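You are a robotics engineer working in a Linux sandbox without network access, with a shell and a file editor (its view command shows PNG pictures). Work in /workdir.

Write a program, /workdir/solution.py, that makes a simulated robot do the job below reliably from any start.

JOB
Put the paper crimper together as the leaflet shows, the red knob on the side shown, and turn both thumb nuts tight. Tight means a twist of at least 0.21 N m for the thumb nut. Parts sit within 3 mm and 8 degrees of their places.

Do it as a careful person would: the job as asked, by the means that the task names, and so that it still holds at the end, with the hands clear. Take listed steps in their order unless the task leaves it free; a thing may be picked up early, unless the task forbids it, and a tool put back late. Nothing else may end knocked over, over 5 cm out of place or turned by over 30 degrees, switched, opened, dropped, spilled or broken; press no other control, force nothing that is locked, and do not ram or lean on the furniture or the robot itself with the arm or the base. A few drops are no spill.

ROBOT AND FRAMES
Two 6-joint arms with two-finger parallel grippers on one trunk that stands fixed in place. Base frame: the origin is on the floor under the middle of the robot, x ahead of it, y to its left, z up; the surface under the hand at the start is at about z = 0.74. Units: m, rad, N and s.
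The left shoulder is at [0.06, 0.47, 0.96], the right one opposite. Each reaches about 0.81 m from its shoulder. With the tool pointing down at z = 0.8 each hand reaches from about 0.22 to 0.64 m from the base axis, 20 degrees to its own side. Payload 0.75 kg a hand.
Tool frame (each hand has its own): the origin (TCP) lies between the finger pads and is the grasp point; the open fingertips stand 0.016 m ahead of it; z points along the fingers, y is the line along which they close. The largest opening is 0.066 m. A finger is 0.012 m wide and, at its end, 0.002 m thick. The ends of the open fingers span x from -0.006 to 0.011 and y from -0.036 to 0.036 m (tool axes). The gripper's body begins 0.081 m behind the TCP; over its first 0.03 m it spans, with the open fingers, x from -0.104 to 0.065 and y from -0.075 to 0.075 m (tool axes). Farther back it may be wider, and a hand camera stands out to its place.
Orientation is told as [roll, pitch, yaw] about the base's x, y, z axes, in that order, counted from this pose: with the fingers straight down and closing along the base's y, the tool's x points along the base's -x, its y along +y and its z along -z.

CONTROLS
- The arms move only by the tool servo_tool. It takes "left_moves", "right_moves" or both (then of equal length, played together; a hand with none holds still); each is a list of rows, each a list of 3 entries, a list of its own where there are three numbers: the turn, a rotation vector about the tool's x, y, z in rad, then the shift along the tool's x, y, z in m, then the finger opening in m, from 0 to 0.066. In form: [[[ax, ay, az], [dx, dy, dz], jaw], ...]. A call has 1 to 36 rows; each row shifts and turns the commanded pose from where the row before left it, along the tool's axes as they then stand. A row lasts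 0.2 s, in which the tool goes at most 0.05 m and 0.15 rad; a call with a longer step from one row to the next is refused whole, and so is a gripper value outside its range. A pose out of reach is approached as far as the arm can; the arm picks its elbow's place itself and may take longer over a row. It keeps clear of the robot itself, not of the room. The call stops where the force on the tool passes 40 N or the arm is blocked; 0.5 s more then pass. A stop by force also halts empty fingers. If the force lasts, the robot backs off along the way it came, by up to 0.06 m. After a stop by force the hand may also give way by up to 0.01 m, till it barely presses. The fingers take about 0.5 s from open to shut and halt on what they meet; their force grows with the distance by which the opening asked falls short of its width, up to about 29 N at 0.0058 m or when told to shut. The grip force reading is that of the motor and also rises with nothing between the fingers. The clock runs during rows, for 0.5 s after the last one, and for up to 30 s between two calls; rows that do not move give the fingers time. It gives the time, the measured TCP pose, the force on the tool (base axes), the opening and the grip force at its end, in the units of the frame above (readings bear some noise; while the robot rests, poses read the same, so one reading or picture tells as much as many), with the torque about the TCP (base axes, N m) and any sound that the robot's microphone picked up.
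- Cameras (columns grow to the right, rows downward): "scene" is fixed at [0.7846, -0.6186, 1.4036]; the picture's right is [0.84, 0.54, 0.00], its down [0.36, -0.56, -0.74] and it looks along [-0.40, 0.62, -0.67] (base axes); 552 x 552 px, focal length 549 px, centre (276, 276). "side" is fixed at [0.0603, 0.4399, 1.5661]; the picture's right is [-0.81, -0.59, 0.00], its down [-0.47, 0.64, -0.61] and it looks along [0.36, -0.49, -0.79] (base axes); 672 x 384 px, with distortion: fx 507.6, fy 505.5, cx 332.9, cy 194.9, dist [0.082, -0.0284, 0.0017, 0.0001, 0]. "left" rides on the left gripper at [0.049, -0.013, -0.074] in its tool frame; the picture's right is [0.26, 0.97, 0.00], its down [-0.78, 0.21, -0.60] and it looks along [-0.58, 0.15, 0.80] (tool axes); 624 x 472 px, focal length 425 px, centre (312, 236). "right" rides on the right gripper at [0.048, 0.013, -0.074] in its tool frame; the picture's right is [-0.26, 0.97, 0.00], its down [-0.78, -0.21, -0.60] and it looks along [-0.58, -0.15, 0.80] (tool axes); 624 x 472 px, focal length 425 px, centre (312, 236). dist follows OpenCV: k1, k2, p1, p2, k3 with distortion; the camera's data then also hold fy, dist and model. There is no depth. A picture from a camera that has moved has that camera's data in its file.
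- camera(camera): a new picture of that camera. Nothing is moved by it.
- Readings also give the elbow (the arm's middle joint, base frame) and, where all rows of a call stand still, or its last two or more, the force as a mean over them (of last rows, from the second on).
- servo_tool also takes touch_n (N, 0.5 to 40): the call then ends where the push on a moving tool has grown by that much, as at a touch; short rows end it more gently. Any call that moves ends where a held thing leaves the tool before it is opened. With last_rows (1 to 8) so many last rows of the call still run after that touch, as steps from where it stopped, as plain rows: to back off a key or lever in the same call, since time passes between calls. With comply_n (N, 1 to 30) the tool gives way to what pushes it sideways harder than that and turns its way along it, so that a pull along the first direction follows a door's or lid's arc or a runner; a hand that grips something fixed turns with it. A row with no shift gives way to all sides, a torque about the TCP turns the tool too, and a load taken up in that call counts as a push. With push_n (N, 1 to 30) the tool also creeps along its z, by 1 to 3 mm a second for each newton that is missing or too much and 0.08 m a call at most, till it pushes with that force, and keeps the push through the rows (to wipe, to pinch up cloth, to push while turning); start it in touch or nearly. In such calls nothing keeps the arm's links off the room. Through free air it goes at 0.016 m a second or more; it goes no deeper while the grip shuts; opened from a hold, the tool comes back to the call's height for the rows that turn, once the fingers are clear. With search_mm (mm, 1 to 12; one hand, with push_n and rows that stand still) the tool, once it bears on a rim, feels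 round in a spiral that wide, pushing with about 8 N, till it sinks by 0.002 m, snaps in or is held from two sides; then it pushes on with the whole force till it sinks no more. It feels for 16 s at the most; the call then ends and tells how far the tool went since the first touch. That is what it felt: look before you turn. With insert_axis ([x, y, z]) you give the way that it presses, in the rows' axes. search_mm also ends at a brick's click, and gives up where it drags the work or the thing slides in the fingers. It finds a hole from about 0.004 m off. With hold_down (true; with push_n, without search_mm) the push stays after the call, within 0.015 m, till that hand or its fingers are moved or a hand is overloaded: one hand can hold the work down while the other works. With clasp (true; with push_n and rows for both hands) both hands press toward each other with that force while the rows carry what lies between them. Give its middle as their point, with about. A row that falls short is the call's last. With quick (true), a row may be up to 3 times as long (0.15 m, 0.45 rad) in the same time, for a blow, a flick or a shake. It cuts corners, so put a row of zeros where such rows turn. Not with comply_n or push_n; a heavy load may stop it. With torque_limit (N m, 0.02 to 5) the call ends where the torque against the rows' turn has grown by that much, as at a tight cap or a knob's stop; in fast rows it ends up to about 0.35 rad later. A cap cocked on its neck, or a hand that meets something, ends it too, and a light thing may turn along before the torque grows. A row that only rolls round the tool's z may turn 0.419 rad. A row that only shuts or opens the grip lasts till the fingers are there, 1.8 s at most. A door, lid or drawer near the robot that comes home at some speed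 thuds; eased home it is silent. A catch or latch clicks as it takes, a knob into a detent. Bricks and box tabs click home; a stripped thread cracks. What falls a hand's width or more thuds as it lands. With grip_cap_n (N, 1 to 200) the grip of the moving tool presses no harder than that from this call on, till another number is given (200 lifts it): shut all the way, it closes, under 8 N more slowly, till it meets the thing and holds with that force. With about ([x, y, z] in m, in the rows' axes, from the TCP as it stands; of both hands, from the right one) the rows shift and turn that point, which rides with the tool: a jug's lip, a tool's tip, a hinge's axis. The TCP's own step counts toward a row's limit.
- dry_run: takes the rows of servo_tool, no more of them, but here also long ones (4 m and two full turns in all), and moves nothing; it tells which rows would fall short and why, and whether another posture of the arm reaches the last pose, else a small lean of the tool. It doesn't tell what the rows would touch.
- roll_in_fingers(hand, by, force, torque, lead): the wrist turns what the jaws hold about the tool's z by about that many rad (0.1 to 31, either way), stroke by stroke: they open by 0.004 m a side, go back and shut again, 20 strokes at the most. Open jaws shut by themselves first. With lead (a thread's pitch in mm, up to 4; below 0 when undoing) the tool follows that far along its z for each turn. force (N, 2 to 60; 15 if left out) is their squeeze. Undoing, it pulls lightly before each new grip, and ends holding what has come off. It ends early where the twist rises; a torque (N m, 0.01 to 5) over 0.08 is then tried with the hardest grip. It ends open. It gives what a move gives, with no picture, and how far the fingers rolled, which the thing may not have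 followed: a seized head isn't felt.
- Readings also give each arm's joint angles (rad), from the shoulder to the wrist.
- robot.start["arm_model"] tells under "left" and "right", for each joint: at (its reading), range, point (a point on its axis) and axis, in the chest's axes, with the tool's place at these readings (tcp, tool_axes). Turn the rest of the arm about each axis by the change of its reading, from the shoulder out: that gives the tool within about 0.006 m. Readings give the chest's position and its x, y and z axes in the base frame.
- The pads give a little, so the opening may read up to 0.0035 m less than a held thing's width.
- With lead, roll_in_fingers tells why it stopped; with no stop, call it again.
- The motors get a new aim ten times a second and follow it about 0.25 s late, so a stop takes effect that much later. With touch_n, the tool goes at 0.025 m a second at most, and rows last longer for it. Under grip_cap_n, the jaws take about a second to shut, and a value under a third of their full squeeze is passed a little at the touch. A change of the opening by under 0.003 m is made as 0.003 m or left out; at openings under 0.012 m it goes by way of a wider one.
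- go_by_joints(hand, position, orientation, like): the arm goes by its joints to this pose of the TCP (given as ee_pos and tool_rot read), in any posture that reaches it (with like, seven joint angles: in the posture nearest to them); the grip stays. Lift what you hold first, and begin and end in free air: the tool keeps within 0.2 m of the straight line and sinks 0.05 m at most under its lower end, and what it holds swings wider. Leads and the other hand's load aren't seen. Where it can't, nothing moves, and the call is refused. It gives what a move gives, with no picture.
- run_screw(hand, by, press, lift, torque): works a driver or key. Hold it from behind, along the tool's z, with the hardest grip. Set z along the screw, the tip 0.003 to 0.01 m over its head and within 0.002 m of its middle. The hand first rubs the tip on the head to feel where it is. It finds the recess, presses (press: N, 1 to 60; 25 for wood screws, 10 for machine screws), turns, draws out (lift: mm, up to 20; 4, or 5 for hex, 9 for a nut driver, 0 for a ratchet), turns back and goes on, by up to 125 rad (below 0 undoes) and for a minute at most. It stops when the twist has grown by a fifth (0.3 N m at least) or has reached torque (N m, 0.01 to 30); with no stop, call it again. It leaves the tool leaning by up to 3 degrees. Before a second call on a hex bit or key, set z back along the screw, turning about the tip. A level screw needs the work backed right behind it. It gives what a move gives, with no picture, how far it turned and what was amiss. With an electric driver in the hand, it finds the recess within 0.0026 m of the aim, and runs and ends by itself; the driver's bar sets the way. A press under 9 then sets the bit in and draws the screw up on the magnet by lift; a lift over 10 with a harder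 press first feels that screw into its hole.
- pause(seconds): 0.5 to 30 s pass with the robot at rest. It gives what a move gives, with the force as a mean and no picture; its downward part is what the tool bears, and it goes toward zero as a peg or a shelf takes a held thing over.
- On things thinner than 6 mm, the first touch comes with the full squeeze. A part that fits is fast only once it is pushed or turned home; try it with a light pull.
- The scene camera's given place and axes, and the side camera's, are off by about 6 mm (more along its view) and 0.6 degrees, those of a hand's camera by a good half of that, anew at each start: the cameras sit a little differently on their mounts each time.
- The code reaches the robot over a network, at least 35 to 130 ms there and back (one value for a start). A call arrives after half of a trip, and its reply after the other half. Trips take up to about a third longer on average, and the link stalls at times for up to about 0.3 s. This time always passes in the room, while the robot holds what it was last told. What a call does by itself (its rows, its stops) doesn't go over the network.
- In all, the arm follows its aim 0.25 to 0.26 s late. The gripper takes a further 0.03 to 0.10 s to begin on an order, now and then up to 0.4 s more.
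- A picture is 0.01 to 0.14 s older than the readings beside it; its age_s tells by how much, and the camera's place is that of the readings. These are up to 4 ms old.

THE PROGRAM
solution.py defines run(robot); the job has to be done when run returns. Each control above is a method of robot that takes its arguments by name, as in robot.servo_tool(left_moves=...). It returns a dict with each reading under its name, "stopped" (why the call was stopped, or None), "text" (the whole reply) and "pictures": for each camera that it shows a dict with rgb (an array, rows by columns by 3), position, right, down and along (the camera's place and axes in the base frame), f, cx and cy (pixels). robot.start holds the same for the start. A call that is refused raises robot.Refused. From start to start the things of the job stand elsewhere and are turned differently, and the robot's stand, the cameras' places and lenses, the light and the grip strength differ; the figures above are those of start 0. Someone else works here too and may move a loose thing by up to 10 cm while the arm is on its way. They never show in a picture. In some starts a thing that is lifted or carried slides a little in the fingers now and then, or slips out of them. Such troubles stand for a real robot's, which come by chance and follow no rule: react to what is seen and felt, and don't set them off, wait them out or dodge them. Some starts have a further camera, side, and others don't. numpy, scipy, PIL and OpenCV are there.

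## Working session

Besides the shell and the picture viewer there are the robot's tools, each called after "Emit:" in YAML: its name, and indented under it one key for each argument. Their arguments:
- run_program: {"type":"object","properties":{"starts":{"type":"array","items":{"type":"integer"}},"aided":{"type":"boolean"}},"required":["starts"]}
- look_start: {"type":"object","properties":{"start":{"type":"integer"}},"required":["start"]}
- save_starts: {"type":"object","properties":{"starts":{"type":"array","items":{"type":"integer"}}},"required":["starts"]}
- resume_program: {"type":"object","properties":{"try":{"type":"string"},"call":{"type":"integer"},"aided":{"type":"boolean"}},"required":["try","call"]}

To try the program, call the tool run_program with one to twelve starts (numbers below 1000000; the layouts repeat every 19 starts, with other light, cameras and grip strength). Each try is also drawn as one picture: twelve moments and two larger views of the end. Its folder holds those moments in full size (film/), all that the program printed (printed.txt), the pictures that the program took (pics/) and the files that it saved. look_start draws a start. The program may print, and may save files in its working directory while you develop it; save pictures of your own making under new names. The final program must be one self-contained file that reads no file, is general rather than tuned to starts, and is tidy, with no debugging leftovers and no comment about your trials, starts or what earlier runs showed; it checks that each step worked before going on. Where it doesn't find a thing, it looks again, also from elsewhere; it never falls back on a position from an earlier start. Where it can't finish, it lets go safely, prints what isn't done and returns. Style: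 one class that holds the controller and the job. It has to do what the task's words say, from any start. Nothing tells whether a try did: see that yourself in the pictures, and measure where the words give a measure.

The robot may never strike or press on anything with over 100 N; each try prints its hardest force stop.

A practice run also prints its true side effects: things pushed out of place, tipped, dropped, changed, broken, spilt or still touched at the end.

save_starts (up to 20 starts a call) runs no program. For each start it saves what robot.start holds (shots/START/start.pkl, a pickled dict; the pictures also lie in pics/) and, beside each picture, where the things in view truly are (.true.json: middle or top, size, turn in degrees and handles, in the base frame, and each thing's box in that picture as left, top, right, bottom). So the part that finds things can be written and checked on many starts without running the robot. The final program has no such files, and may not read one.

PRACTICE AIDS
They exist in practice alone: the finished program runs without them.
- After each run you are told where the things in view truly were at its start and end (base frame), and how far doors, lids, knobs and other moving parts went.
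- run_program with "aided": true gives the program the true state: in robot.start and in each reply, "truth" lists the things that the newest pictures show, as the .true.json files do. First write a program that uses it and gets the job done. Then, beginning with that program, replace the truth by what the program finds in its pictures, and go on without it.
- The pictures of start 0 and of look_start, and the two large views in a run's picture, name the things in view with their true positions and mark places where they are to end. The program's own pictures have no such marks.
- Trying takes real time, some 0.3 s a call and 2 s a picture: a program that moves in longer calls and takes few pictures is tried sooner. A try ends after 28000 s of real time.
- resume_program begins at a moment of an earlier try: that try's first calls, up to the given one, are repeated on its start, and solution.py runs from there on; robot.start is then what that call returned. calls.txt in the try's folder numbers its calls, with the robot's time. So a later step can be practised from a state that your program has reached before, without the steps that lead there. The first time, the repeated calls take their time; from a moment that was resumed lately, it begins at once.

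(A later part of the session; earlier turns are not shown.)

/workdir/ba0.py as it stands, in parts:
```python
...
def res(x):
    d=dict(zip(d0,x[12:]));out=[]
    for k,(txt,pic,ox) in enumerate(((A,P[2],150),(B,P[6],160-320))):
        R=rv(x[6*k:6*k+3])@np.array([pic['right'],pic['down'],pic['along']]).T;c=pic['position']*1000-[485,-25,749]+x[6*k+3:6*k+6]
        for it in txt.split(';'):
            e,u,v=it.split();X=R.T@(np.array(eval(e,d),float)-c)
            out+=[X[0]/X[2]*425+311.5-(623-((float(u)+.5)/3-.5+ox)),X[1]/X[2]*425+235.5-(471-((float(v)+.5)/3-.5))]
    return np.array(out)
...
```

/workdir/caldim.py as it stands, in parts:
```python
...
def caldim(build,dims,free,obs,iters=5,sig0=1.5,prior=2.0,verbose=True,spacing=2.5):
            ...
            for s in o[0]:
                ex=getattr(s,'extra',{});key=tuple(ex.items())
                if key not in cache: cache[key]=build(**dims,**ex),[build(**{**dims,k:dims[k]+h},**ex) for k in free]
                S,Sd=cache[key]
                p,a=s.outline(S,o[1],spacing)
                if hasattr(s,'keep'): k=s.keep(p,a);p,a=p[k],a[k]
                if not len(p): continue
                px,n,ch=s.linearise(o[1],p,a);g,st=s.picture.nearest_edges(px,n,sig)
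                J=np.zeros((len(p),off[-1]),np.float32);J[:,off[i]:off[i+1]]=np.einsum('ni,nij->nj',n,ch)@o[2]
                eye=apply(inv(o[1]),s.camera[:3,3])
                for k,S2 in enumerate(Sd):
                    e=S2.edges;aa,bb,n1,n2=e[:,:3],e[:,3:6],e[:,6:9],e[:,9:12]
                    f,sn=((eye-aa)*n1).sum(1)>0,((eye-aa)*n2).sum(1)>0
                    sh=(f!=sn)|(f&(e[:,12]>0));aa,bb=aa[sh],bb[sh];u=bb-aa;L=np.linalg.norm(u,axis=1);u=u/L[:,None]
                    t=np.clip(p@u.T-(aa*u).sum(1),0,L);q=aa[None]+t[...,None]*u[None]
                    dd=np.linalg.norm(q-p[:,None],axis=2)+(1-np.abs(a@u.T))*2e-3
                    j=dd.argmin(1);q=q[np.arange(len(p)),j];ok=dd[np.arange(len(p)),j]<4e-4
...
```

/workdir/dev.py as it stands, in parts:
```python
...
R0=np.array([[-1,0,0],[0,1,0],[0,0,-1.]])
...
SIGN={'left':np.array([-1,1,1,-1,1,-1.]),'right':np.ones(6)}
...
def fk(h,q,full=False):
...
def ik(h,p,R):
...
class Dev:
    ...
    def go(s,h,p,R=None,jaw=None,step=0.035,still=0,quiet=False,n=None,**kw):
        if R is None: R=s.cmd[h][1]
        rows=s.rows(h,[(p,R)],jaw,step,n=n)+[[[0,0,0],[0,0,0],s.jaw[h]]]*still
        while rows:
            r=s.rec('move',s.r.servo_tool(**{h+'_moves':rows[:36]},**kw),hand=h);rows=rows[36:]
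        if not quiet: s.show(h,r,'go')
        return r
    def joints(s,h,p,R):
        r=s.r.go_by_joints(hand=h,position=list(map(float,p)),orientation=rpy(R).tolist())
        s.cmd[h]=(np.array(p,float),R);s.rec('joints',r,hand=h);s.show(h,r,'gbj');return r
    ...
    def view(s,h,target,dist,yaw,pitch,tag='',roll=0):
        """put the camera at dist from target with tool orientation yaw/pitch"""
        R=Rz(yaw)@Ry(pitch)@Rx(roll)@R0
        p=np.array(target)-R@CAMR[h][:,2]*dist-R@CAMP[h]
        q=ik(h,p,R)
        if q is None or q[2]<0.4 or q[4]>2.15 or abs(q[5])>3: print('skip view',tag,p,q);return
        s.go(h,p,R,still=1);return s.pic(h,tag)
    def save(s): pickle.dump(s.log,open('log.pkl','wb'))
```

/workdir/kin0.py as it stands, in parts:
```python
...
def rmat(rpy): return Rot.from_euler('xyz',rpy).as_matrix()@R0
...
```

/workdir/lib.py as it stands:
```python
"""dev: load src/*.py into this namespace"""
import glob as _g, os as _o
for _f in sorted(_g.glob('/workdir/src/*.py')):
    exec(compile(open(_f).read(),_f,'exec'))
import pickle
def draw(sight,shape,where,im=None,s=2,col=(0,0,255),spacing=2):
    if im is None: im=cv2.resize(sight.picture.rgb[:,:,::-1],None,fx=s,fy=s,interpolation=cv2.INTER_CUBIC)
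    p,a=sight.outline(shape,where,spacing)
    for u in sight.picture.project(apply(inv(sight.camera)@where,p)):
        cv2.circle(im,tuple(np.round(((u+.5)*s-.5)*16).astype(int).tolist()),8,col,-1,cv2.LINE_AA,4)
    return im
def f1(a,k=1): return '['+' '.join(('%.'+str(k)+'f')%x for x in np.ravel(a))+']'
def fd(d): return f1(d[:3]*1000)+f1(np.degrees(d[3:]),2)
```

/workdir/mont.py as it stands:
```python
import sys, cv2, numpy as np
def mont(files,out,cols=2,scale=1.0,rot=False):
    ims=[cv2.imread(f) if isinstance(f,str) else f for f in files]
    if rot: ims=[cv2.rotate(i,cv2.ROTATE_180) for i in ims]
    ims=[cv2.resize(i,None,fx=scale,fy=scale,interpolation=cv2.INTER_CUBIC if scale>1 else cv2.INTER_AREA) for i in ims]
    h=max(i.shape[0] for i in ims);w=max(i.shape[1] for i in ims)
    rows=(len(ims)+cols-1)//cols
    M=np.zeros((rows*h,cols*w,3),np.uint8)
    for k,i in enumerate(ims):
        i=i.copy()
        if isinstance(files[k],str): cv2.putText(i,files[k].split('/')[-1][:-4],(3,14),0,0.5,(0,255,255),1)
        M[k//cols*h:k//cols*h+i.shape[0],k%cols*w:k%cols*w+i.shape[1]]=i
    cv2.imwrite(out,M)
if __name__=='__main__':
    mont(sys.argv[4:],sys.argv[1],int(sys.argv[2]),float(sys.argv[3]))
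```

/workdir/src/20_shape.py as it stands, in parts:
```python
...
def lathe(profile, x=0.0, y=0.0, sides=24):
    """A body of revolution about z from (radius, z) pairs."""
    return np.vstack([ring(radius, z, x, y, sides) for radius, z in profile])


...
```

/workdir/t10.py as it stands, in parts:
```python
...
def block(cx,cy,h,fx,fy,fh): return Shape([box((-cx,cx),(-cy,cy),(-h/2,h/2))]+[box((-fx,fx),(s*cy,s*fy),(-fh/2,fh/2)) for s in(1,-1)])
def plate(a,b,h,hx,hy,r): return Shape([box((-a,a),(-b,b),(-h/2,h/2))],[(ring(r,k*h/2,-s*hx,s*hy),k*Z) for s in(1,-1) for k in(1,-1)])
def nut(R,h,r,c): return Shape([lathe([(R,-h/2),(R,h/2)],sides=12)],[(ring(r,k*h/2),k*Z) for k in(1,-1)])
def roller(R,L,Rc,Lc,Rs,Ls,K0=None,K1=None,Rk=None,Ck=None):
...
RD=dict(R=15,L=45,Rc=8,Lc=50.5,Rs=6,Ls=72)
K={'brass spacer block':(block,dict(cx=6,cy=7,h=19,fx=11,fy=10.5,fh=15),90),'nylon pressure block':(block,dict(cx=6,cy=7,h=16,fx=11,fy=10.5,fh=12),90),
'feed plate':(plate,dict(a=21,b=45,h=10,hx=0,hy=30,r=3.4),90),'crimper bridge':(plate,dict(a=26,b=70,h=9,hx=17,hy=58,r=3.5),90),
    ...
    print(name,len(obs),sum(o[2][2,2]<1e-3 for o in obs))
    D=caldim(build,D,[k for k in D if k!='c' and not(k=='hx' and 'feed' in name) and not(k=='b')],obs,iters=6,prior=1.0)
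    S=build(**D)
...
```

View /workdir/v/a.png

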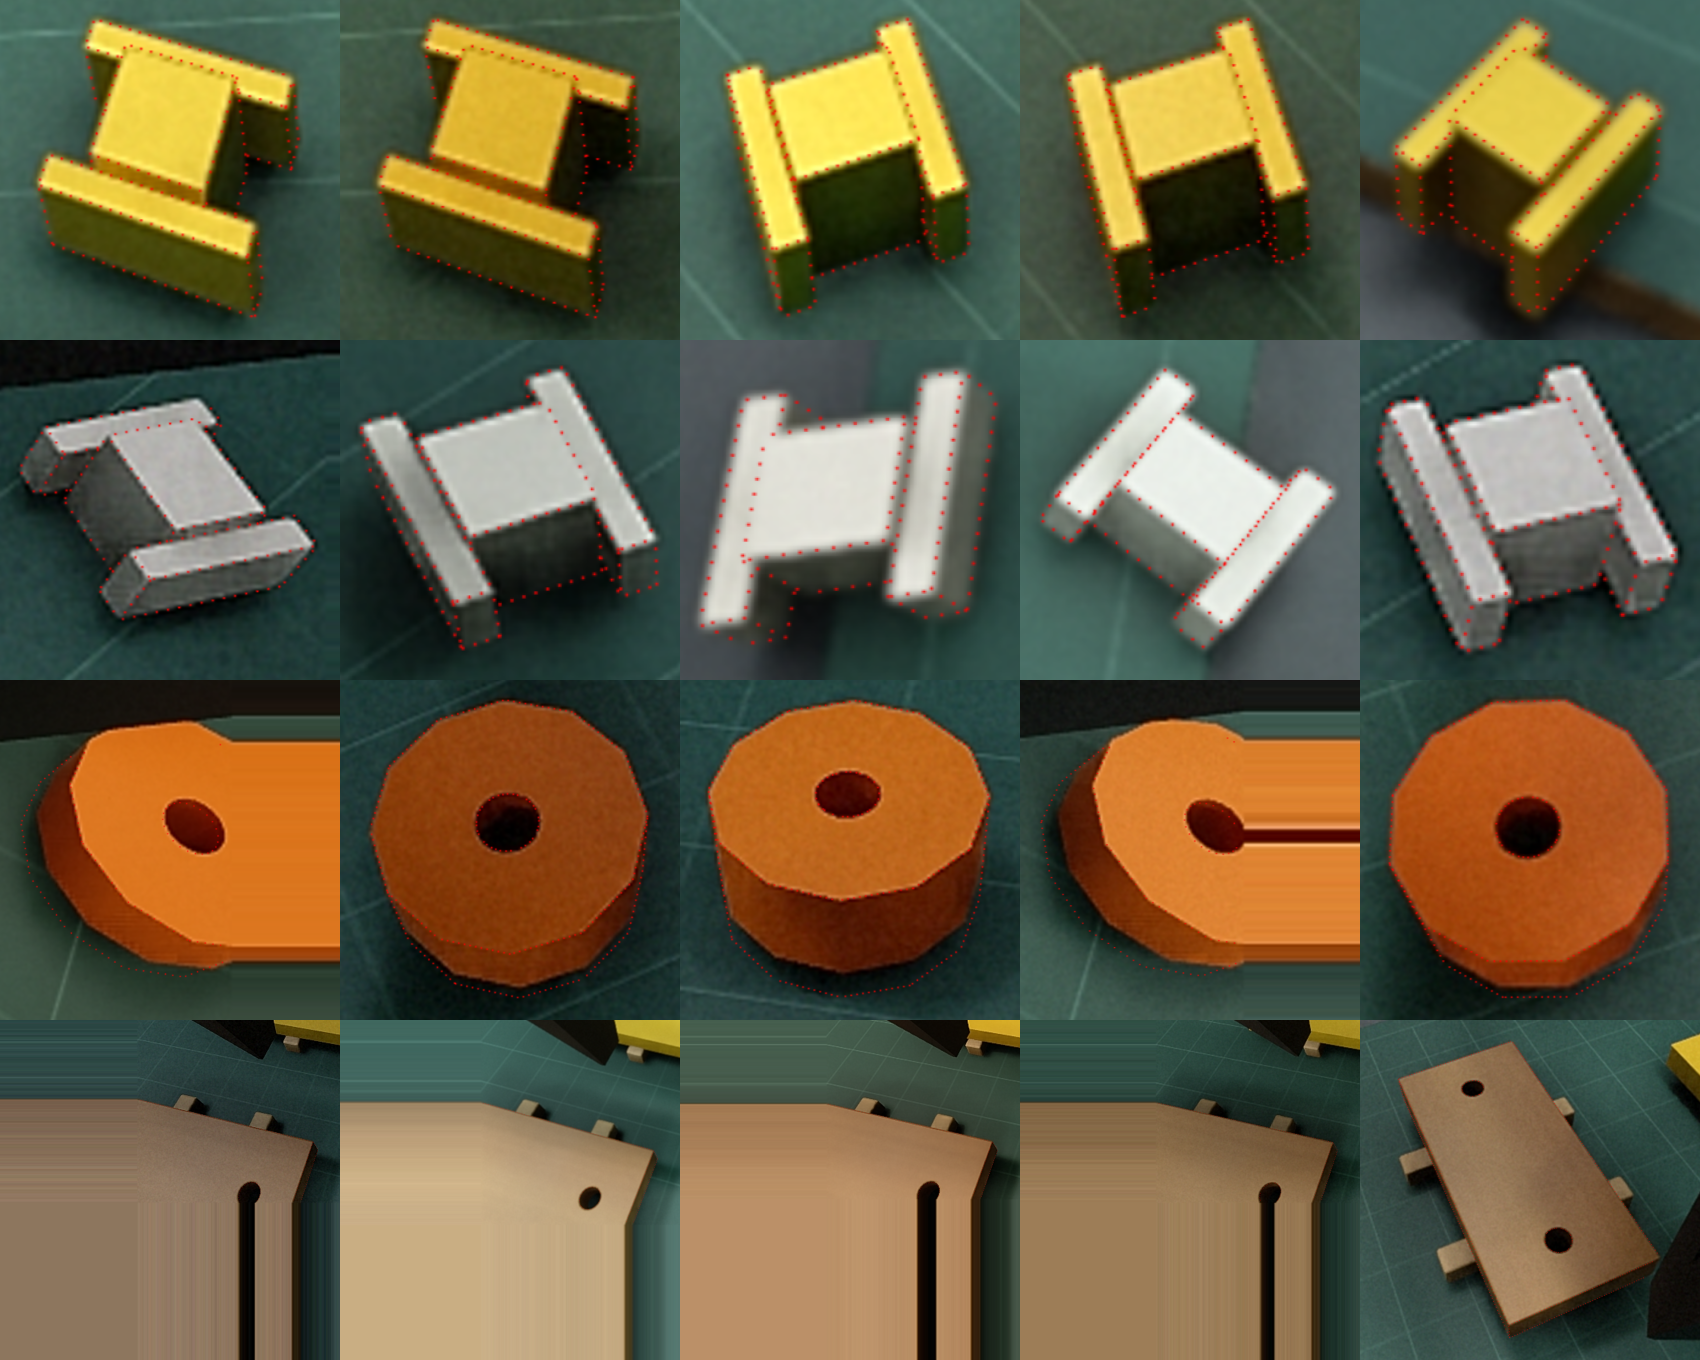

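```bash
cd /workdir && python - <<'E'
s=open('t10.py').read()
s=s.replace("lathe([(R,-h/2),(R,h/2)],sides=12)]","lathe([(R,-h/2+c),(R,h/2)],sides=12),lathe([(6,-h/2),(6,-h/2+c)])]").replace("c=0)","c=3)").replace("k!='c' and","k not in('c',) and").replace("k not in('c',) and","not(k=='h' and 'nut' in name) and")
s=s.replace("cy=7,h=19,fx=11,fy=10.5,fh=15","cy=6.6,h=19,fx=11,fy=10.5,fh=13").replace("cy=7,h=16,fx=11,fy=10.5,fh=12","cy=6.6,h=16,fx=11,fy=10.5,fh=10")
s=s.replace("ims=[]\n","ims=[]\n  import json\n  for v in V:\n    if v['run']=='004_start0': v['truth']=json.load(open('shots/0/pics/000_scene.true.json'))['things']\n")
open('t10.py','w').write(s)
E
./py t10.py brass nylon nut bridge knob plain
```

```text
brass spacer block 16 8
match 0.835 rms 0.24 cx=5.95(0.05), cy=6.58(0.05), h=18.43(0.20), fx=10.80(0.06), fy=10.42(0.06), fh=12.15(0.14)
nylon pressure block 10 8
match 0.862 rms 0.22 cx=6.00(0.08), cy=6.55(0.06), h=15.51(0.25), fx=10.89(0.10), fy=10.46(0.07), fh=9.41(0.20)
thumb nut 18 0
match 0.951 rms 0.16 R=14.22(0.12), r=3.22(0.05), c=3.73(0.12)
crimper bridge 22 0
match 0.954 rms 0.13 a=26.03(0.05), h=8.97(0.06), hx=16.96(0.08), hy=57.92(0.07), r=3.65(0.05)
roller with red knob 5 0
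match 0.716 rms 0.25 R=15.14(0.09), L=44.97(0.26), Rc=7.98(0.14), Lc=50.56(0.31), Rs=5.99(0.07), Ls=72.04(0.43), K0=85.75(0.47), K1=101.84(0.56), Rk=21.01(0.15), Ck=1.39(0.12)
plain roller 5 0
match 0.855 rms 0.21 R=15.24(0.12), L=44.76(0.35), Rc=8.00(0.18), Lc=51.20(0.40), Rs=6.01(0.11), Ls=71.80(0.56)
```

View /workdir/v/a.png

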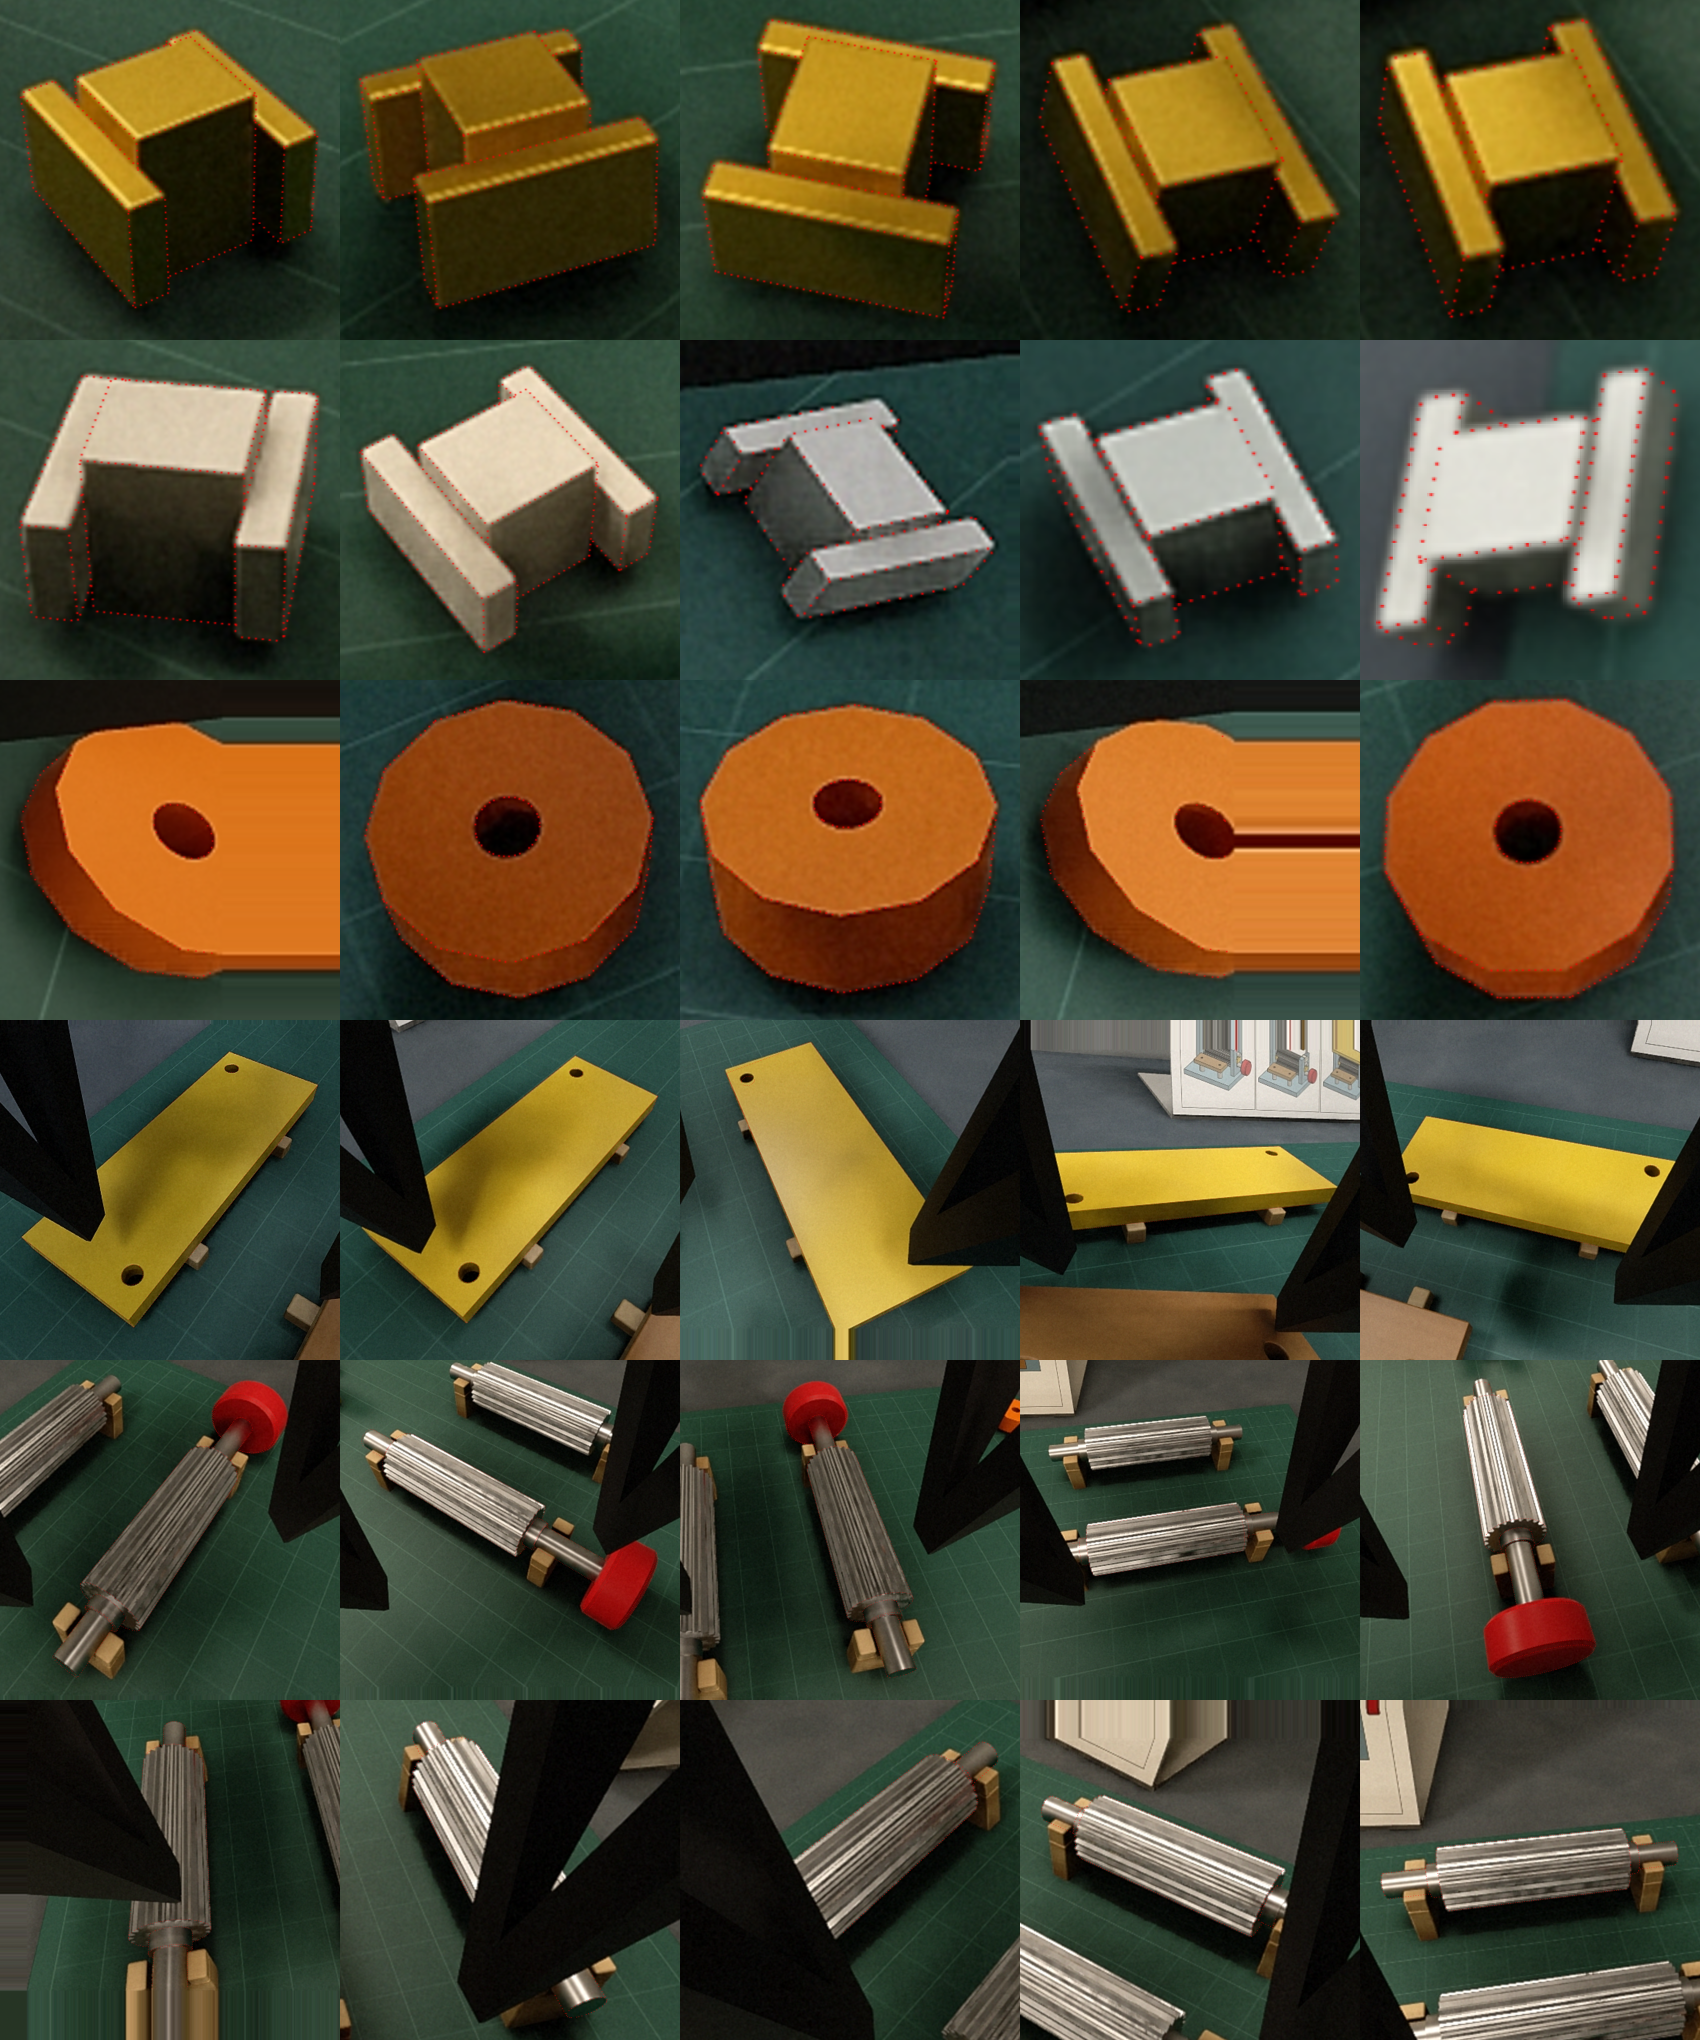

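```bash
cd /workdir
mkdir -p old && cp -r src old/src && cp lib.py old/lib.py && mv t?.py t10.py ba0.py kin0.py caldim.py old/
cat > src/00_head.py <<'E'
"""Puts the paper crimper together as its leaflet shows and tightens both thumb nuts.

The hand cameras find each part by its colour and fit its outline to the picture's edges. Pictures of the
fingers and of the crimper's frame calibrate the cameras and the arms. The frame is drawn to where both hands
reach it, the parts are lowered into it in the leaflet's order, and the finished crimper is pushed back.
"""
from itertools import product
from types import SimpleNamespace as Record

import cv2
import numpy as np
from scipy.linalg import block_diag
from scipy.spatial import ConvexHull
from scipy.spatial.transform import Rotation

E
cat > src/10_geom.py <<'E'
MM = 1e-3
DEG = np.pi / 180
X, Y, Z = np.eye(3)


# Poses are 4 x 4 matrices; steps and twists are a shift followed by a rotation vector.

def length(vector):
    return float(np.linalg.norm(vector))


def unit(vector):
    return np.asarray(vector, float) / (length(vector) + 1e-12)


def turn(vector):
    return cv2.Rodrigues(np.array(vector, float))[0]


def turn_vector(rotation):
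    return Rotation.from_matrix(rotation).as_rotvec()


def pose(place=(0, 0, 0), rotation=np.eye(3)):
    result = np.eye(4)
    result[:3, 3], result[:3, :3] = place, rotation
    return result


def turned(vector):
    return pose(rotation=turn(vector))


def inv(t):
    return pose(-t[:3, :3].T @ t[:3, 3], t[:3, :3].T)


def apply(t, points):
    return np.asarray(points, float) @ t[:3, :3].T + t[:3, 3]


def skew(v):
    return np.array([[0, -v[2], v[1]], [v[2], 0, -v[0]], [-v[1], v[0], 0.0]])


def screw(twist):
    """The pose reached by following a twist for unit time."""
    angle, k = max(length(twist[3:]), 1e-4), skew(twist[3:])
    sweep = np.eye(3) + (1 - np.cos(angle)) / angle**2 * k + (angle - np.sin(angle)) / angle**3 * k @ k
    return pose(sweep @ twist[:3], turn(twist[3:]))


def adjoint(t):
    """Carries a twist from the axes of a pose into the axes that the pose is given in."""
    r = t[:3, :3]
    return np.block([[r, skew(t[:3, 3]) @ r], [np.zeros((3, 3)), r]])


def difference(a, b):
    """The step, in the common axes, that leads from pose a to pose b."""
    return np.r_[b[:3, 3] - a[:3, 3], turn_vector(b[:3, :3] @ a[:3, :3].T)]


def displaced(t, step):
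    return pose(t[:3, 3] + step[:3], turn(step[3:]) @ t[:3, :3])


def lifted(t, height):
    return pose(height * Z) @ t


def line(a, b, shift, angle):
    """Poses after a up to b, at most the given shift and angle apart."""
    step = difference(a, b)
    count = int(max(length(step[:3]) / shift, length(step[3:]) / angle)) + 1
    return [displaced(a, step * (k + 1) / count) for k in range(count)]


def spread(shift_mm, turn_deg):
    """The square root of a pose's covariance with independent axes."""
    return np.diag(np.r_[np.broadcast_to(shift_mm, 3) * MM, np.broadcast_to(turn_deg, 3) * DEG])


def root(covariance):
    sizes, axes = np.linalg.eigh(covariance)
    return axes * np.sqrt(np.maximum(sizes, 1e-14))


E
cat > src/20_shape.py <<'E'
# A solid is a set of convex pieces, each given by its corners in mm, and the rims of its holes.

def box(xs, ys, zs):
    return np.array(list(product(xs, ys, zs)), float)


def ring(radius, z, x=0.0, y=0.0, sides=24):
    angle = (np.arange(sides) + 0.5) * 2 * np.pi / sides
    return np.c_[x + radius * np.cos(angle), y + radius * np.sin(angle), np.full(sides, z)]


def lathe(profile, x=0.0, y=0.0, sides=24):
    """A body of revolution about z, from (radius, z) pairs."""
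    return np.vstack([ring(radius, z, x, y, sides) for radius, z in profile])


def rounded_box(xs, ys, zs, radius):
    steps = np.array([0, 30, 60, 90]) * DEG
    ball = np.array([(np.cos(u) * np.cos(v), np.sin(u) * np.cos(v), np.sin(v)) for u in steps for v in steps])
    corners = box(xs, ys, zs)
    return np.vstack([c + np.sign(c - corners.mean(0)) * radius * (ball - 1) for c in corners])


def solid(pieces, rims=()):
    """Works out the faces, the edges (ends, both normals, sharpness) and a skin of points along the edges."""
    pieces = [np.asarray(piece, float) * MM for piece in pieces]
    planes, starts, edges = [], [], []
    for points in pieces:
        hull = ConvexHull(points)
        faces, face = np.unique(hull.equations.round(6) + 0.0, axis=0, return_inverse=True)
        starts.append(sum(map(len, planes)))
        planes.append(faces)
        for (i, k), j in np.ndenumerate(hull.neighbors):
            if j > i and face[i] != face[j]:
                n, m = faces[face[i], :3], faces[face[j], :3]
                edges.append(np.r_[points[np.delete(hull.simplices[i], k)].ravel(), n, m, n @ m < 0.8])
    for points, normal in rims:
        edges += [np.r_[a * MM, b * MM, normal, normal, 1] for a, b in zip(points, np.roll(points, 1, axis=0))]
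    shape = Record(pieces=pieces, corners=np.vstack(pieces), planes=np.vstack(planes), starts=np.array(starts))
    edges = np.array(edges)
    a, b, n, m, _ = np.split(edges, [3, 6, 9, 12], axis=1)
    before, beside, beyond = (distance(shape, (a + b) / 2 + 0.05 * MM * way) < 0 for way in (n - m, m - n, n + m))
    seam = (np.abs((n * m).sum(1)) < 1e-5) & (before != beside) & ~beyond
    shape.edges = edges[~seam]
    skin = np.vstack([np.linspace(p, q, int(length(q - p) / (3 * MM)) + 2) for p, q in zip(a, b)])
    shape.skin = skin[np.unique(np.round(skin / (2.5 * MM)), axis=0, return_index=True)[1]]
    shape.bounds = np.array([shape.corners.min(0), shape.corners.max(0)])
    return shape


def distance(shape, points):
    """A lower bound of each point's distance from a solid, negative inside it."""
    heights = points @ shape.planes[:, :3].T + shape.planes[:, 3]
    return np.maximum.reduceat(heights, shape.starts, axis=1).min(axis=1)


def gap(first, at_first, second, at_second, far=30 * MM):
    """About how far two solids are apart, up to a limit."""
    least, carry = far, inv(at_first) @ at_second
    for shape, points in ((first, apply(carry, second.skin)), (second, apply(inv(carry), first.skin))):
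        points = points[((points > shape.bounds[0] - far) & (points < shape.bounds[1] + far)).all(axis=1)]
        if len(points):
            least = min(least, distance(shape, points).min())
    return least


def hides(shape, eye, points, margin):
    """Which points a solid, grown by the margin, hides from the eye."""
    height = (shape.planes[:, :3] @ eye + shape.planes[:, 3] - margin).astype(np.float32)
    rate = ((points - eye) @ shape.planes[:, :3].T).astype(np.float32)
    rate[rate == 0] = 1e-12
    share = -height / rate
    enter = np.maximum.reduceat(np.where(rate < 0, share, 0), shape.starts, axis=1)
    leave = np.minimum.reduceat(np.where(rate > 0, share, 1), shape.starts, axis=1)
    return (enter < leave).any(axis=1)


def outline(shape, eye, spacing):
    """Points, an angle apart, on the edges that face the eye, and those edges' directions."""
    a, b, n, m, sharp = np.split(shape.edges, [3, 6, 9, 12], axis=1)
    first, second = ((eye - a) * n).sum(1) > 0, ((eye - a) * m).sum(1) > 0
    shown = (first != second) | (first & (sharp[:, 0] > 0))
    a, b = a[shown], b[shown]
    to_a, to_b = ((p - eye) / np.linalg.norm(p - eye, axis=1, keepdims=True) for p in (a, b))
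    ends = np.r_[0, np.cumsum(np.linalg.norm(to_a - to_b, axis=1) + 1e-9)]
    at = np.interp(np.arange(spacing / 2, ends[-1], spacing), ends, np.arange(len(ends)))
    index = at.astype(int)
    along = (b - a)[index]
    return a[index] + (at - index)[:, None] * along, along / np.linalg.norm(along, axis=1, keepdims=True)


E
cat > src/30_fit.py <<'E'
# A view is a picture with its camera's pose and the (solid, pose) screens that may stand in the way.

EDGE_WAYS = 8


def make_view(picture):
    rgb = np.ascontiguousarray(picture["rgb"])
    axes = Rotation.from_matrix(np.c_[picture["right"], picture["down"], picture["along"]]).as_matrix()
    return Record(rgb=rgb, size=np.array(rgb.shape[1::-1]), focal=float(picture["f"]), maps={}, screens=[],
                  centre=np.array([picture["cx"], picture["cy"]]) - 0.5, camera=pose(picture["position"], axes),
                  tone=cv2.GaussianBlur(np.sqrt(rgb.astype(np.float32) + 12), (0, 0), 0.7))


def project(view, points):
    """The pixels of points in the camera's axes."""
    return points[:, :2] / np.maximum(points[:, 2:], 1e-3) * view.focal + view.centre


def cast(view, pixels, height):
    """Where the rays of pixels meet a level plane."""
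    rays = np.c_[(pixels - view.centre) / view.focal, np.ones(len(pixels))] @ view.camera[:3, :3].T
    return view.camera[:3, 3] + rays * (height - view.camera[2, 3]) / np.minimum(rays[:, 2:], -1e-3)


def in_sight(view, shape, where, points):
    """Which points of a solid lie in the picture, with neither the solid nor a screen before them."""
    eye, seen = view.camera[:3, 3], apply(inv(view.camera) @ where, points)
    pixels = project(view, seen)
    keep = (seen[:, 2] > 0.02) & ((pixels >= 3) & (pixels < view.size - 4)).all(axis=1)
    for screen, at, margin in [(shape, where, -0.12 * MM)] + [(*screen, 0.7 * MM) for screen in view.screens]:
        if keep.any():
            keep[keep] = ~hides(screen, apply(inv(at), eye), apply(inv(at) @ where, points[keep]), margin)
    return keep


def visible_outline(view, shape, where, spacing):
    points, along = outline(shape, apply(inv(where), view.camera[:3, 3]), spacing / view.focal)
    keep = in_sight(view, shape, where, points)
    return points[keep], along[keep]


def linearise(view, where, points, along):
    """The pixels of edge points, the edges' normals, and how a twist in the solid's axes moves the pixels."""
    to_camera = inv(view.camera) @ where
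    p = apply(to_camera, points)
    change = np.zeros((len(p), 2, 3))
    change[:, 0, 0] = change[:, 1, 1] = 1
    change[:, :, 2] = -p[:, :2] / p[:, 2:]
    change = (change * view.focal / p[:, 2:, None]) @ to_camera[:3, :3]
    tangent = np.einsum("nij,nj->ni", change, along)
    normals = tangent[:, ::-1] * [1, -1] / (np.linalg.norm(tangent, axis=1, keepdims=True) + 1e-9)
    return project(view, p), normals, np.concatenate([change, np.cross(points[:, None], change)], axis=2)


def edge_map(view, blur):
    """For each direction of an edge, how much more of it there is near each pixel than round about."""
    if not view.maps:
        gx, gy = (cv2.Sobel(view.tone, -1, k, 1 - k, scale=1 / 8) for k in (1, 0))
        xx, yy, xy = (cv2.GaussianBlur(cv2.transform(m, np.ones((1, 3))), (0, 0), 0.8)
                      for m in (gx * gx, gy * gy, gx * gy))
        power, heading = cv2.cartToPolar(xx - yy, 2 * xy)
        view.maps[0] = [power / (power + 0.25**2) * np.exp(3 * (np.cos(heading - 2 * np.pi * k / EDGE_WAYS) - 1))
                        for k in range(EDGE_WAYS)]
    if blur not in view.maps:
        kernel = np.ones((blur | 1, blur | 1), np.uint8)
        near = [cv2.GaussianBlur(cv2.dilate(m, kernel), (0, 0), blur / 2) for m in view.maps[0]]
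        view.maps[blur] = np.array([100 * m - 60 * cv2.blur(m, (6 * blur + 9,) * 2) for m in near], np.int8)
    return view.maps[blur]


def nearest_edges(view, pixels, normals, sigma):
    """The offset along each normal to the likeliest edge, and that edge's strength from 0 to 1."""
    offsets = np.arange(-np.ceil(2.5 * sigma) - 2, np.ceil(2.5 * sigma) + 2.1, 0.5)
    probes = pixels[:, None] + offsets[None, :, None] * normals[:, None]
    across = normals[:, None, ::-1] * [1, -1]
    profile = sum(cv2.remap(view.tone, (probes + k * across).astype(np.float32), None, cv2.INTER_LINEAR,
                            borderMode=cv2.BORDER_REPLICATE) for k in (-1.5, 0, 1.5)) / 3
    slope = np.linalg.norm(profile[:, 2:] - profile[:, :-2], axis=2)
    left, middle, right = slope[:, :-2], slope[:, 1:-1], slope[:, 2:]
    strength = np.where((middle > left) & (middle >= right), middle**2 / (middle**2 + 0.2**2), 0)
    place = offsets[2:-2] + 0.25 * (right - left) / np.maximum(2 * middle - left - right, 1e-6)
    liking = strength * (1 + 0.3 * np.minimum(middle, 2)) * np.exp(-0.5 * (offsets[2:-2] / sigma) ** 2)
    best = np.arange(len(pixels)), liking.argmax(axis=1)
    return np.where(strength[best] > 0, place[best], 0), strength[best]


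def likely_starts(view, shape, guess, basis, spacing, keep):
    """Samples poses round the guess and returns the few whose outline meets the most edges."""
    points, along = visible_outline(view, shape, guess, spacing)
    if not len(points):
        return [np.zeros(6)]
    stride = len(points) // 220 + 1
    pixels, normals, change = linearise(view, guess, points[::stride], along[::stride])
    way = np.round(np.arctan2(normals[:, 1], normals[:, 0]) / np.pi * EDGE_WAYS).astype(int) % EDGE_WAYS
    moves = change @ basis
    sizes, axes = np.linalg.eigh(np.einsum("nik,nil->kl", moves, moves) / len(moves))
    sizes = np.sqrt(np.maximum(sizes, 1e-12))

    def ranked(samples, blur):
        at = (pixels[:, :, None] + 0.5 + moves @ samples.T).astype(np.int32)
        u, v = np.clip(at[:, 0], 0, view.size[0] - 1), np.clip(at[:, 1], 0, view.size[1] - 1)
        score = (edge_map(view, blur)[way[:, None], v, u] * ((u == at[:, 0]) & (v == at[:, 1]))).mean(axis=0)
        return samples[np.argsort(0.3 * (samples**2).sum(1) - score)]

    random = np.random.default_rng(0)
    samples = np.vstack([np.zeros(6), 1.2 * random.normal(size=(2000, 6))])
    for blur in [b for b in (10, 5) if sizes[-1] > 2.5 * b] + [2, 2]:
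        best = ranked(samples, blur)[:50]
        jitter = random.normal(size=(1000, 6)) * np.minimum(0.6, 0.6 * blur / sizes)
        samples = np.vstack([best, np.tile(best, (20, 1)) + jitter @ axes.T])
    starts = []
    for sample in ranked(samples, 2)[:300]:
        if len(starts) < keep and all(length((sample - other) @ axes * sizes) > 3.5 for other in starts):
            starts.append(sample)
    return starts


def refine(view, shape, guess, basis, spacing, x):
    """Draws a solid's outline onto the nearest edges by robust least squares."""
    for round_, sigma in enumerate((2.5, 2.0, 1.5, 1.2, 1.0, 0.8, 0.8)):
        where = guess @ screw(basis @ x)
        if round_ in (0, 3):
            points, along = visible_outline(view, shape, where, spacing)
        if len(points) < 10:
            return Record(pose=guess, match=0.0, count=0, merit=0.0, twist=np.zeros(6), doubt=basis @ basis.T)
        pixels, normals, change = linearise(view, where, points, along)
        gaps, strengths = nearest_edges(view, pixels, normals, sigma)
        rows = np.einsum("ni,nij->nj", normals, change) @ basis
        step = np.zeros(6)
        for _ in range(3):
            weight = 0.25 * strengths / (1 + ((gaps - rows @ step) / (0.7 * sigma)) ** 2) ** 2
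            information = rows.T @ (rows * weight[:, None]) + np.eye(6)
            step = np.linalg.solve(information, rows.T @ (weight * gaps) - x)
        x = x + step
    match = np.mean(np.minimum(strengths / 0.6, 1) * np.exp(-0.5 * ((gaps - rows @ step) / 0.8) ** 2))
    return Record(pose=guess @ screw(basis @ x), match=match, count=len(gaps), merit=match - 0.002 * x @ x,
                  twist=basis @ x, doubt=basis @ np.linalg.inv(information) @ basis.T)


def fit(view, shape, guess, basis, spacing=3.0, tries=3):
    """The pose of a solid that best explains a view; the basis spans the guess's likely error, in its own axes.

    The result's match is the share of the outline that lies on edges, its doubt the covariance of its twist.
    """
    starts = likely_starts(view, shape, guess, basis, spacing, tries)
    return max((refine(view, shape, guess, basis, spacing, x) for x in starts), key=lambda found: found.merit)


E
cat > src/50_kin.py <<'E'
# Both arms have the same chain: waist, shoulder, elbow, forearm roll, wrist pitch and wrist roll.

UPPER_ARM = np.array([0.05955, 0, 0.3])
FOREARM, HAND_LENGTH = 0.3, 0.1997
ELBOW_STRAIGHT = np.arctan2(UPPER_ARM[0], UPPER_ARM[2])
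JOINT_RANGE = np.array([[-2.9, -1.7, ELBOW_STRAIGHT + 0.36, -1.6, 0.3, -2.9], [2.9, 1.15, 2.9, 1.6, 2.12, 2.9]])
DOWN = np.diag([-1.0, 1, -1])


def forward(shoulder, q):
    """The tool's pose at given joint angles."""
    waist = turn(q[0] * Z)
    forearm = waist @ turn((q[1] + q[2]) * Y)
    tool = forearm @ turn(q[3] * Z) @ turn(q[4] * Y) @ turn(q[5] * Z)
    elbow = shoulder + waist @ turn(q[1] * Y) @ UPPER_ARM
    return pose(elbow + FOREARM * forearm[:, 2] + HAND_LENGTH * tool[:, 2], tool)


def backward(shoulder, tool):
    """The joint angles for a tool pose; beyond reach, those of the stretched arm pointing that way."""
    wrist, upper = tool[:3, 3] - HAND_LENGTH * tool[:3, 2] - shoulder, length(UPPER_ARM)
    bend = np.arccos(np.clip((wrist @ wrist - upper**2 - FOREARM**2) / (2 * upper * FOREARM), -1, 1))
    waist = np.arctan2(wrist[1], wrist[0])
    dip = np.arctan2(length(wrist[:2]), wrist[2]) - np.arctan2(FOREARM * np.sin(bend), upper + FOREARM * np.cos(bend))
    m = (turn(waist * Z) @ turn((dip + bend) * Y)).T @ tool[:3, :3]
    return np.array([waist, dip - ELBOW_STRAIGHT, bend + ELBOW_STRAIGHT, np.arctan2(m[1, 2], m[0, 2]),
                     np.arccos(np.clip(m[2, 2], -1, 1)), np.arctan2(m[2, 1], -m[2, 0])])


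def derivative(function, x, step=1e-4):
    """How a pose moves, in the common axes, with each entry of its argument."""
    here = function(x)
    return np.array([difference(here, function(x + step * e)) / step for e in np.eye(len(x))]).T


E
cat > /tmp/a.py <<'E'
import pickle,numpy as np,dev,glob
np.set_printoptions(precision=1,suppress=True,linewidth=200)
for r in ['008_start3','009_start0','009_start19','009_start6']:
    L=pickle.load(open('runs/%s/log.pkl'%r,'rb'))
    for h in('left','right'):
        prev=None;R=[]
        for l in L:
            if l['kind']=='move' and l['hand']==h:
                q=dev.ik(h,np.array(l['last'][h+'_ee_pos']),dev.rmat(l['last'][h+'_tool_rot']));qc=dev.ik(h,*l['cmd'][h])
                if q is None or qc is None or 'reach' in l['r']['text']: break
                q=q*dev.SIGN[h];qc=qc*dev.SIGN[h]
                if prev is not None: R.append(np.r_[q-prev,q-qc]*1e3)
                prev=q
        R=np.array(R)
        print(r,h[0],len(R),' | '.join('%5.1f(%3.1f) %5.1f(%3.1f)'%tuple(v for s in(1,-1) for a in [R[s*R[:,j]>60,6+j]] for v in (np.median(a),np.median(abs(a-np.median(a))))) for j in range(6)))
for s in range(0,19,3):
    d=pickle.load(open('shots/%d/start.pkl'%s,'rb'));print(d['chest position'],end='')
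E
./py /tmp/a.py 2>&1 | grep -v -i warn
```

```text
008_start3 l 43  -5.1(1.0)   2.8(1.0) |   2.6(2.4)  37.4(6.0) |  -4.6(3.1)  11.6(4.6) |  -3.8(3.2)   7.2(2.7) |  -3.8(3.9)   5.9(1.3) |  -4.4(2.5)   5.4(4.2)
008_start3 r 31  -4.1(2.6)   4.5(0.8) |   6.5(5.8)  43.0(4.8) |  -2.8(3.2)  12.7(3.8) |  -7.0(3.0)   3.8(3.0) |  -3.9(4.3)   5.8(6.3) |  -7.8(1.6)   4.5(1.5)
009_start0 l 43  -6.2(0.8)   2.4(2.5) |   5.5(2.3)  42.3(8.1) |  -6.8(5.0)  12.1(3.5) |  -3.3(2.4)   4.4(7.1) |  -5.5(3.7)   6.1(3.7) |  -5.0(3.1)   3.3(3.3)
009_start0 r 31  -2.4(1.3)   5.2(0.7) |  -0.0(2.8)  41.5(8.0) |  -4.5(7.9)  18.2(5.9) |  -8.5(5.1)   3.6(2.2) |  -9.7(6.3)   8.5(4.8) |  -2.0(2.7)   8.0(1.1)
009_start19 l 43  -5.1(0.3)   1.7(2.1) |   4.9(1.5)  42.8(7.3) |  -4.0(5.8)  14.3(2.4) |  -4.1(5.0)   1.5(7.1) |  -9.4(3.5)   3.5(5.6) |  -4.2(2.9)   5.0(4.9)
009_start19 r 31  -3.2(0.5)   7.8(2.3) |   2.9(2.2)  45.3(7.8) |  -5.4(4.1)  12.2(6.5) |  -5.9(2.1)   4.1(2.6) | -12.2(5.1)   9.3(2.1) |  -5.7(2.3)   7.7(1.7)
009_start6 l 43  -3.6(1.3)   3.8(1.9) |   4.2(2.0)  36.7(12.0) |  -1.6(3.2)  14.9(2.8) |  -3.9(2.2)   7.1(1.4) |  -6.4(3.6)   1.3(7.3) |  -4.7(2.0)   3.5(1.6)
009_start6 r 31  -3.0(1.9)   4.6(1.1) |  -0.9(1.2)  36.8(8.8) |  -7.6(4.2)  21.1(6.2) |  -5.4(1.6)   3.1(1.5) |  -8.1(4.6)   9.3(4.1) |  -5.7(6.0)   6.2(3.8)
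[-0.0001, 0.0001, 0.96][0.0001, 0.0002, 0.96][0.0002, -0.0001, 0.9599][0.0, 0.0001, 0.96][0.0001, 0.0001, 0.96][-0.0001, 0.0001, 0.9601][0.0, 0.0001, 0.9601]
```

```bash
cd /workdir && cat > solution.py <<'E'
import sys; sys.path.insert(0,'/workdir')
from dev import *
def run(robot):
    d=Dev(robot);d.show=lambda *a:None;out=[]
    d.joints('left',[0.3,0.4,1.0],R0);d.joints('right',[0.3,-0.4,1.0],R0)
    h='right';p=np.array([.44,-.07,.92]);d.go(h,p,R0,still=2)
    u=ik(h,p,R0);q=lambda r:ik(h,np.array(r[h+'_ee_pos']),rmat(r[h+'_tool_rot']))
    def step(du,still=0):
        nonlocal u
        u=u+np.array(du)*1e-3;r=d.go(h,*fk(h,u),still=still);out.append(np.r_[r['time_s'],u,q(r)])
    for s,n in((1,14),(-1,14),(1,14)):
        step([0,s*28,s*8,0,0,0])
        for k in range(n): step(s*np.array([1.5,2,2,2,2,2]))
        for t in(.5,1,2,4):
            r=robot.pause(seconds=t);out.append(np.r_[r['time_s'],u,q(r)])
    rng=np.random.default_rng(0);way=np.ones(6);F=np.array([8,38,19,9.5,13,10])
    for k in range(90):
        w=np.where(rng.random(6)<.35,-way,way);du=w*(rng.uniform(0,5,6)+F*(w!=way))*(rng.random(6)<.75);way=np.where(du!=0,w,way);step(du)
    np.save('steps.npy',np.array(out))
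E
```

```text
(no output)
```

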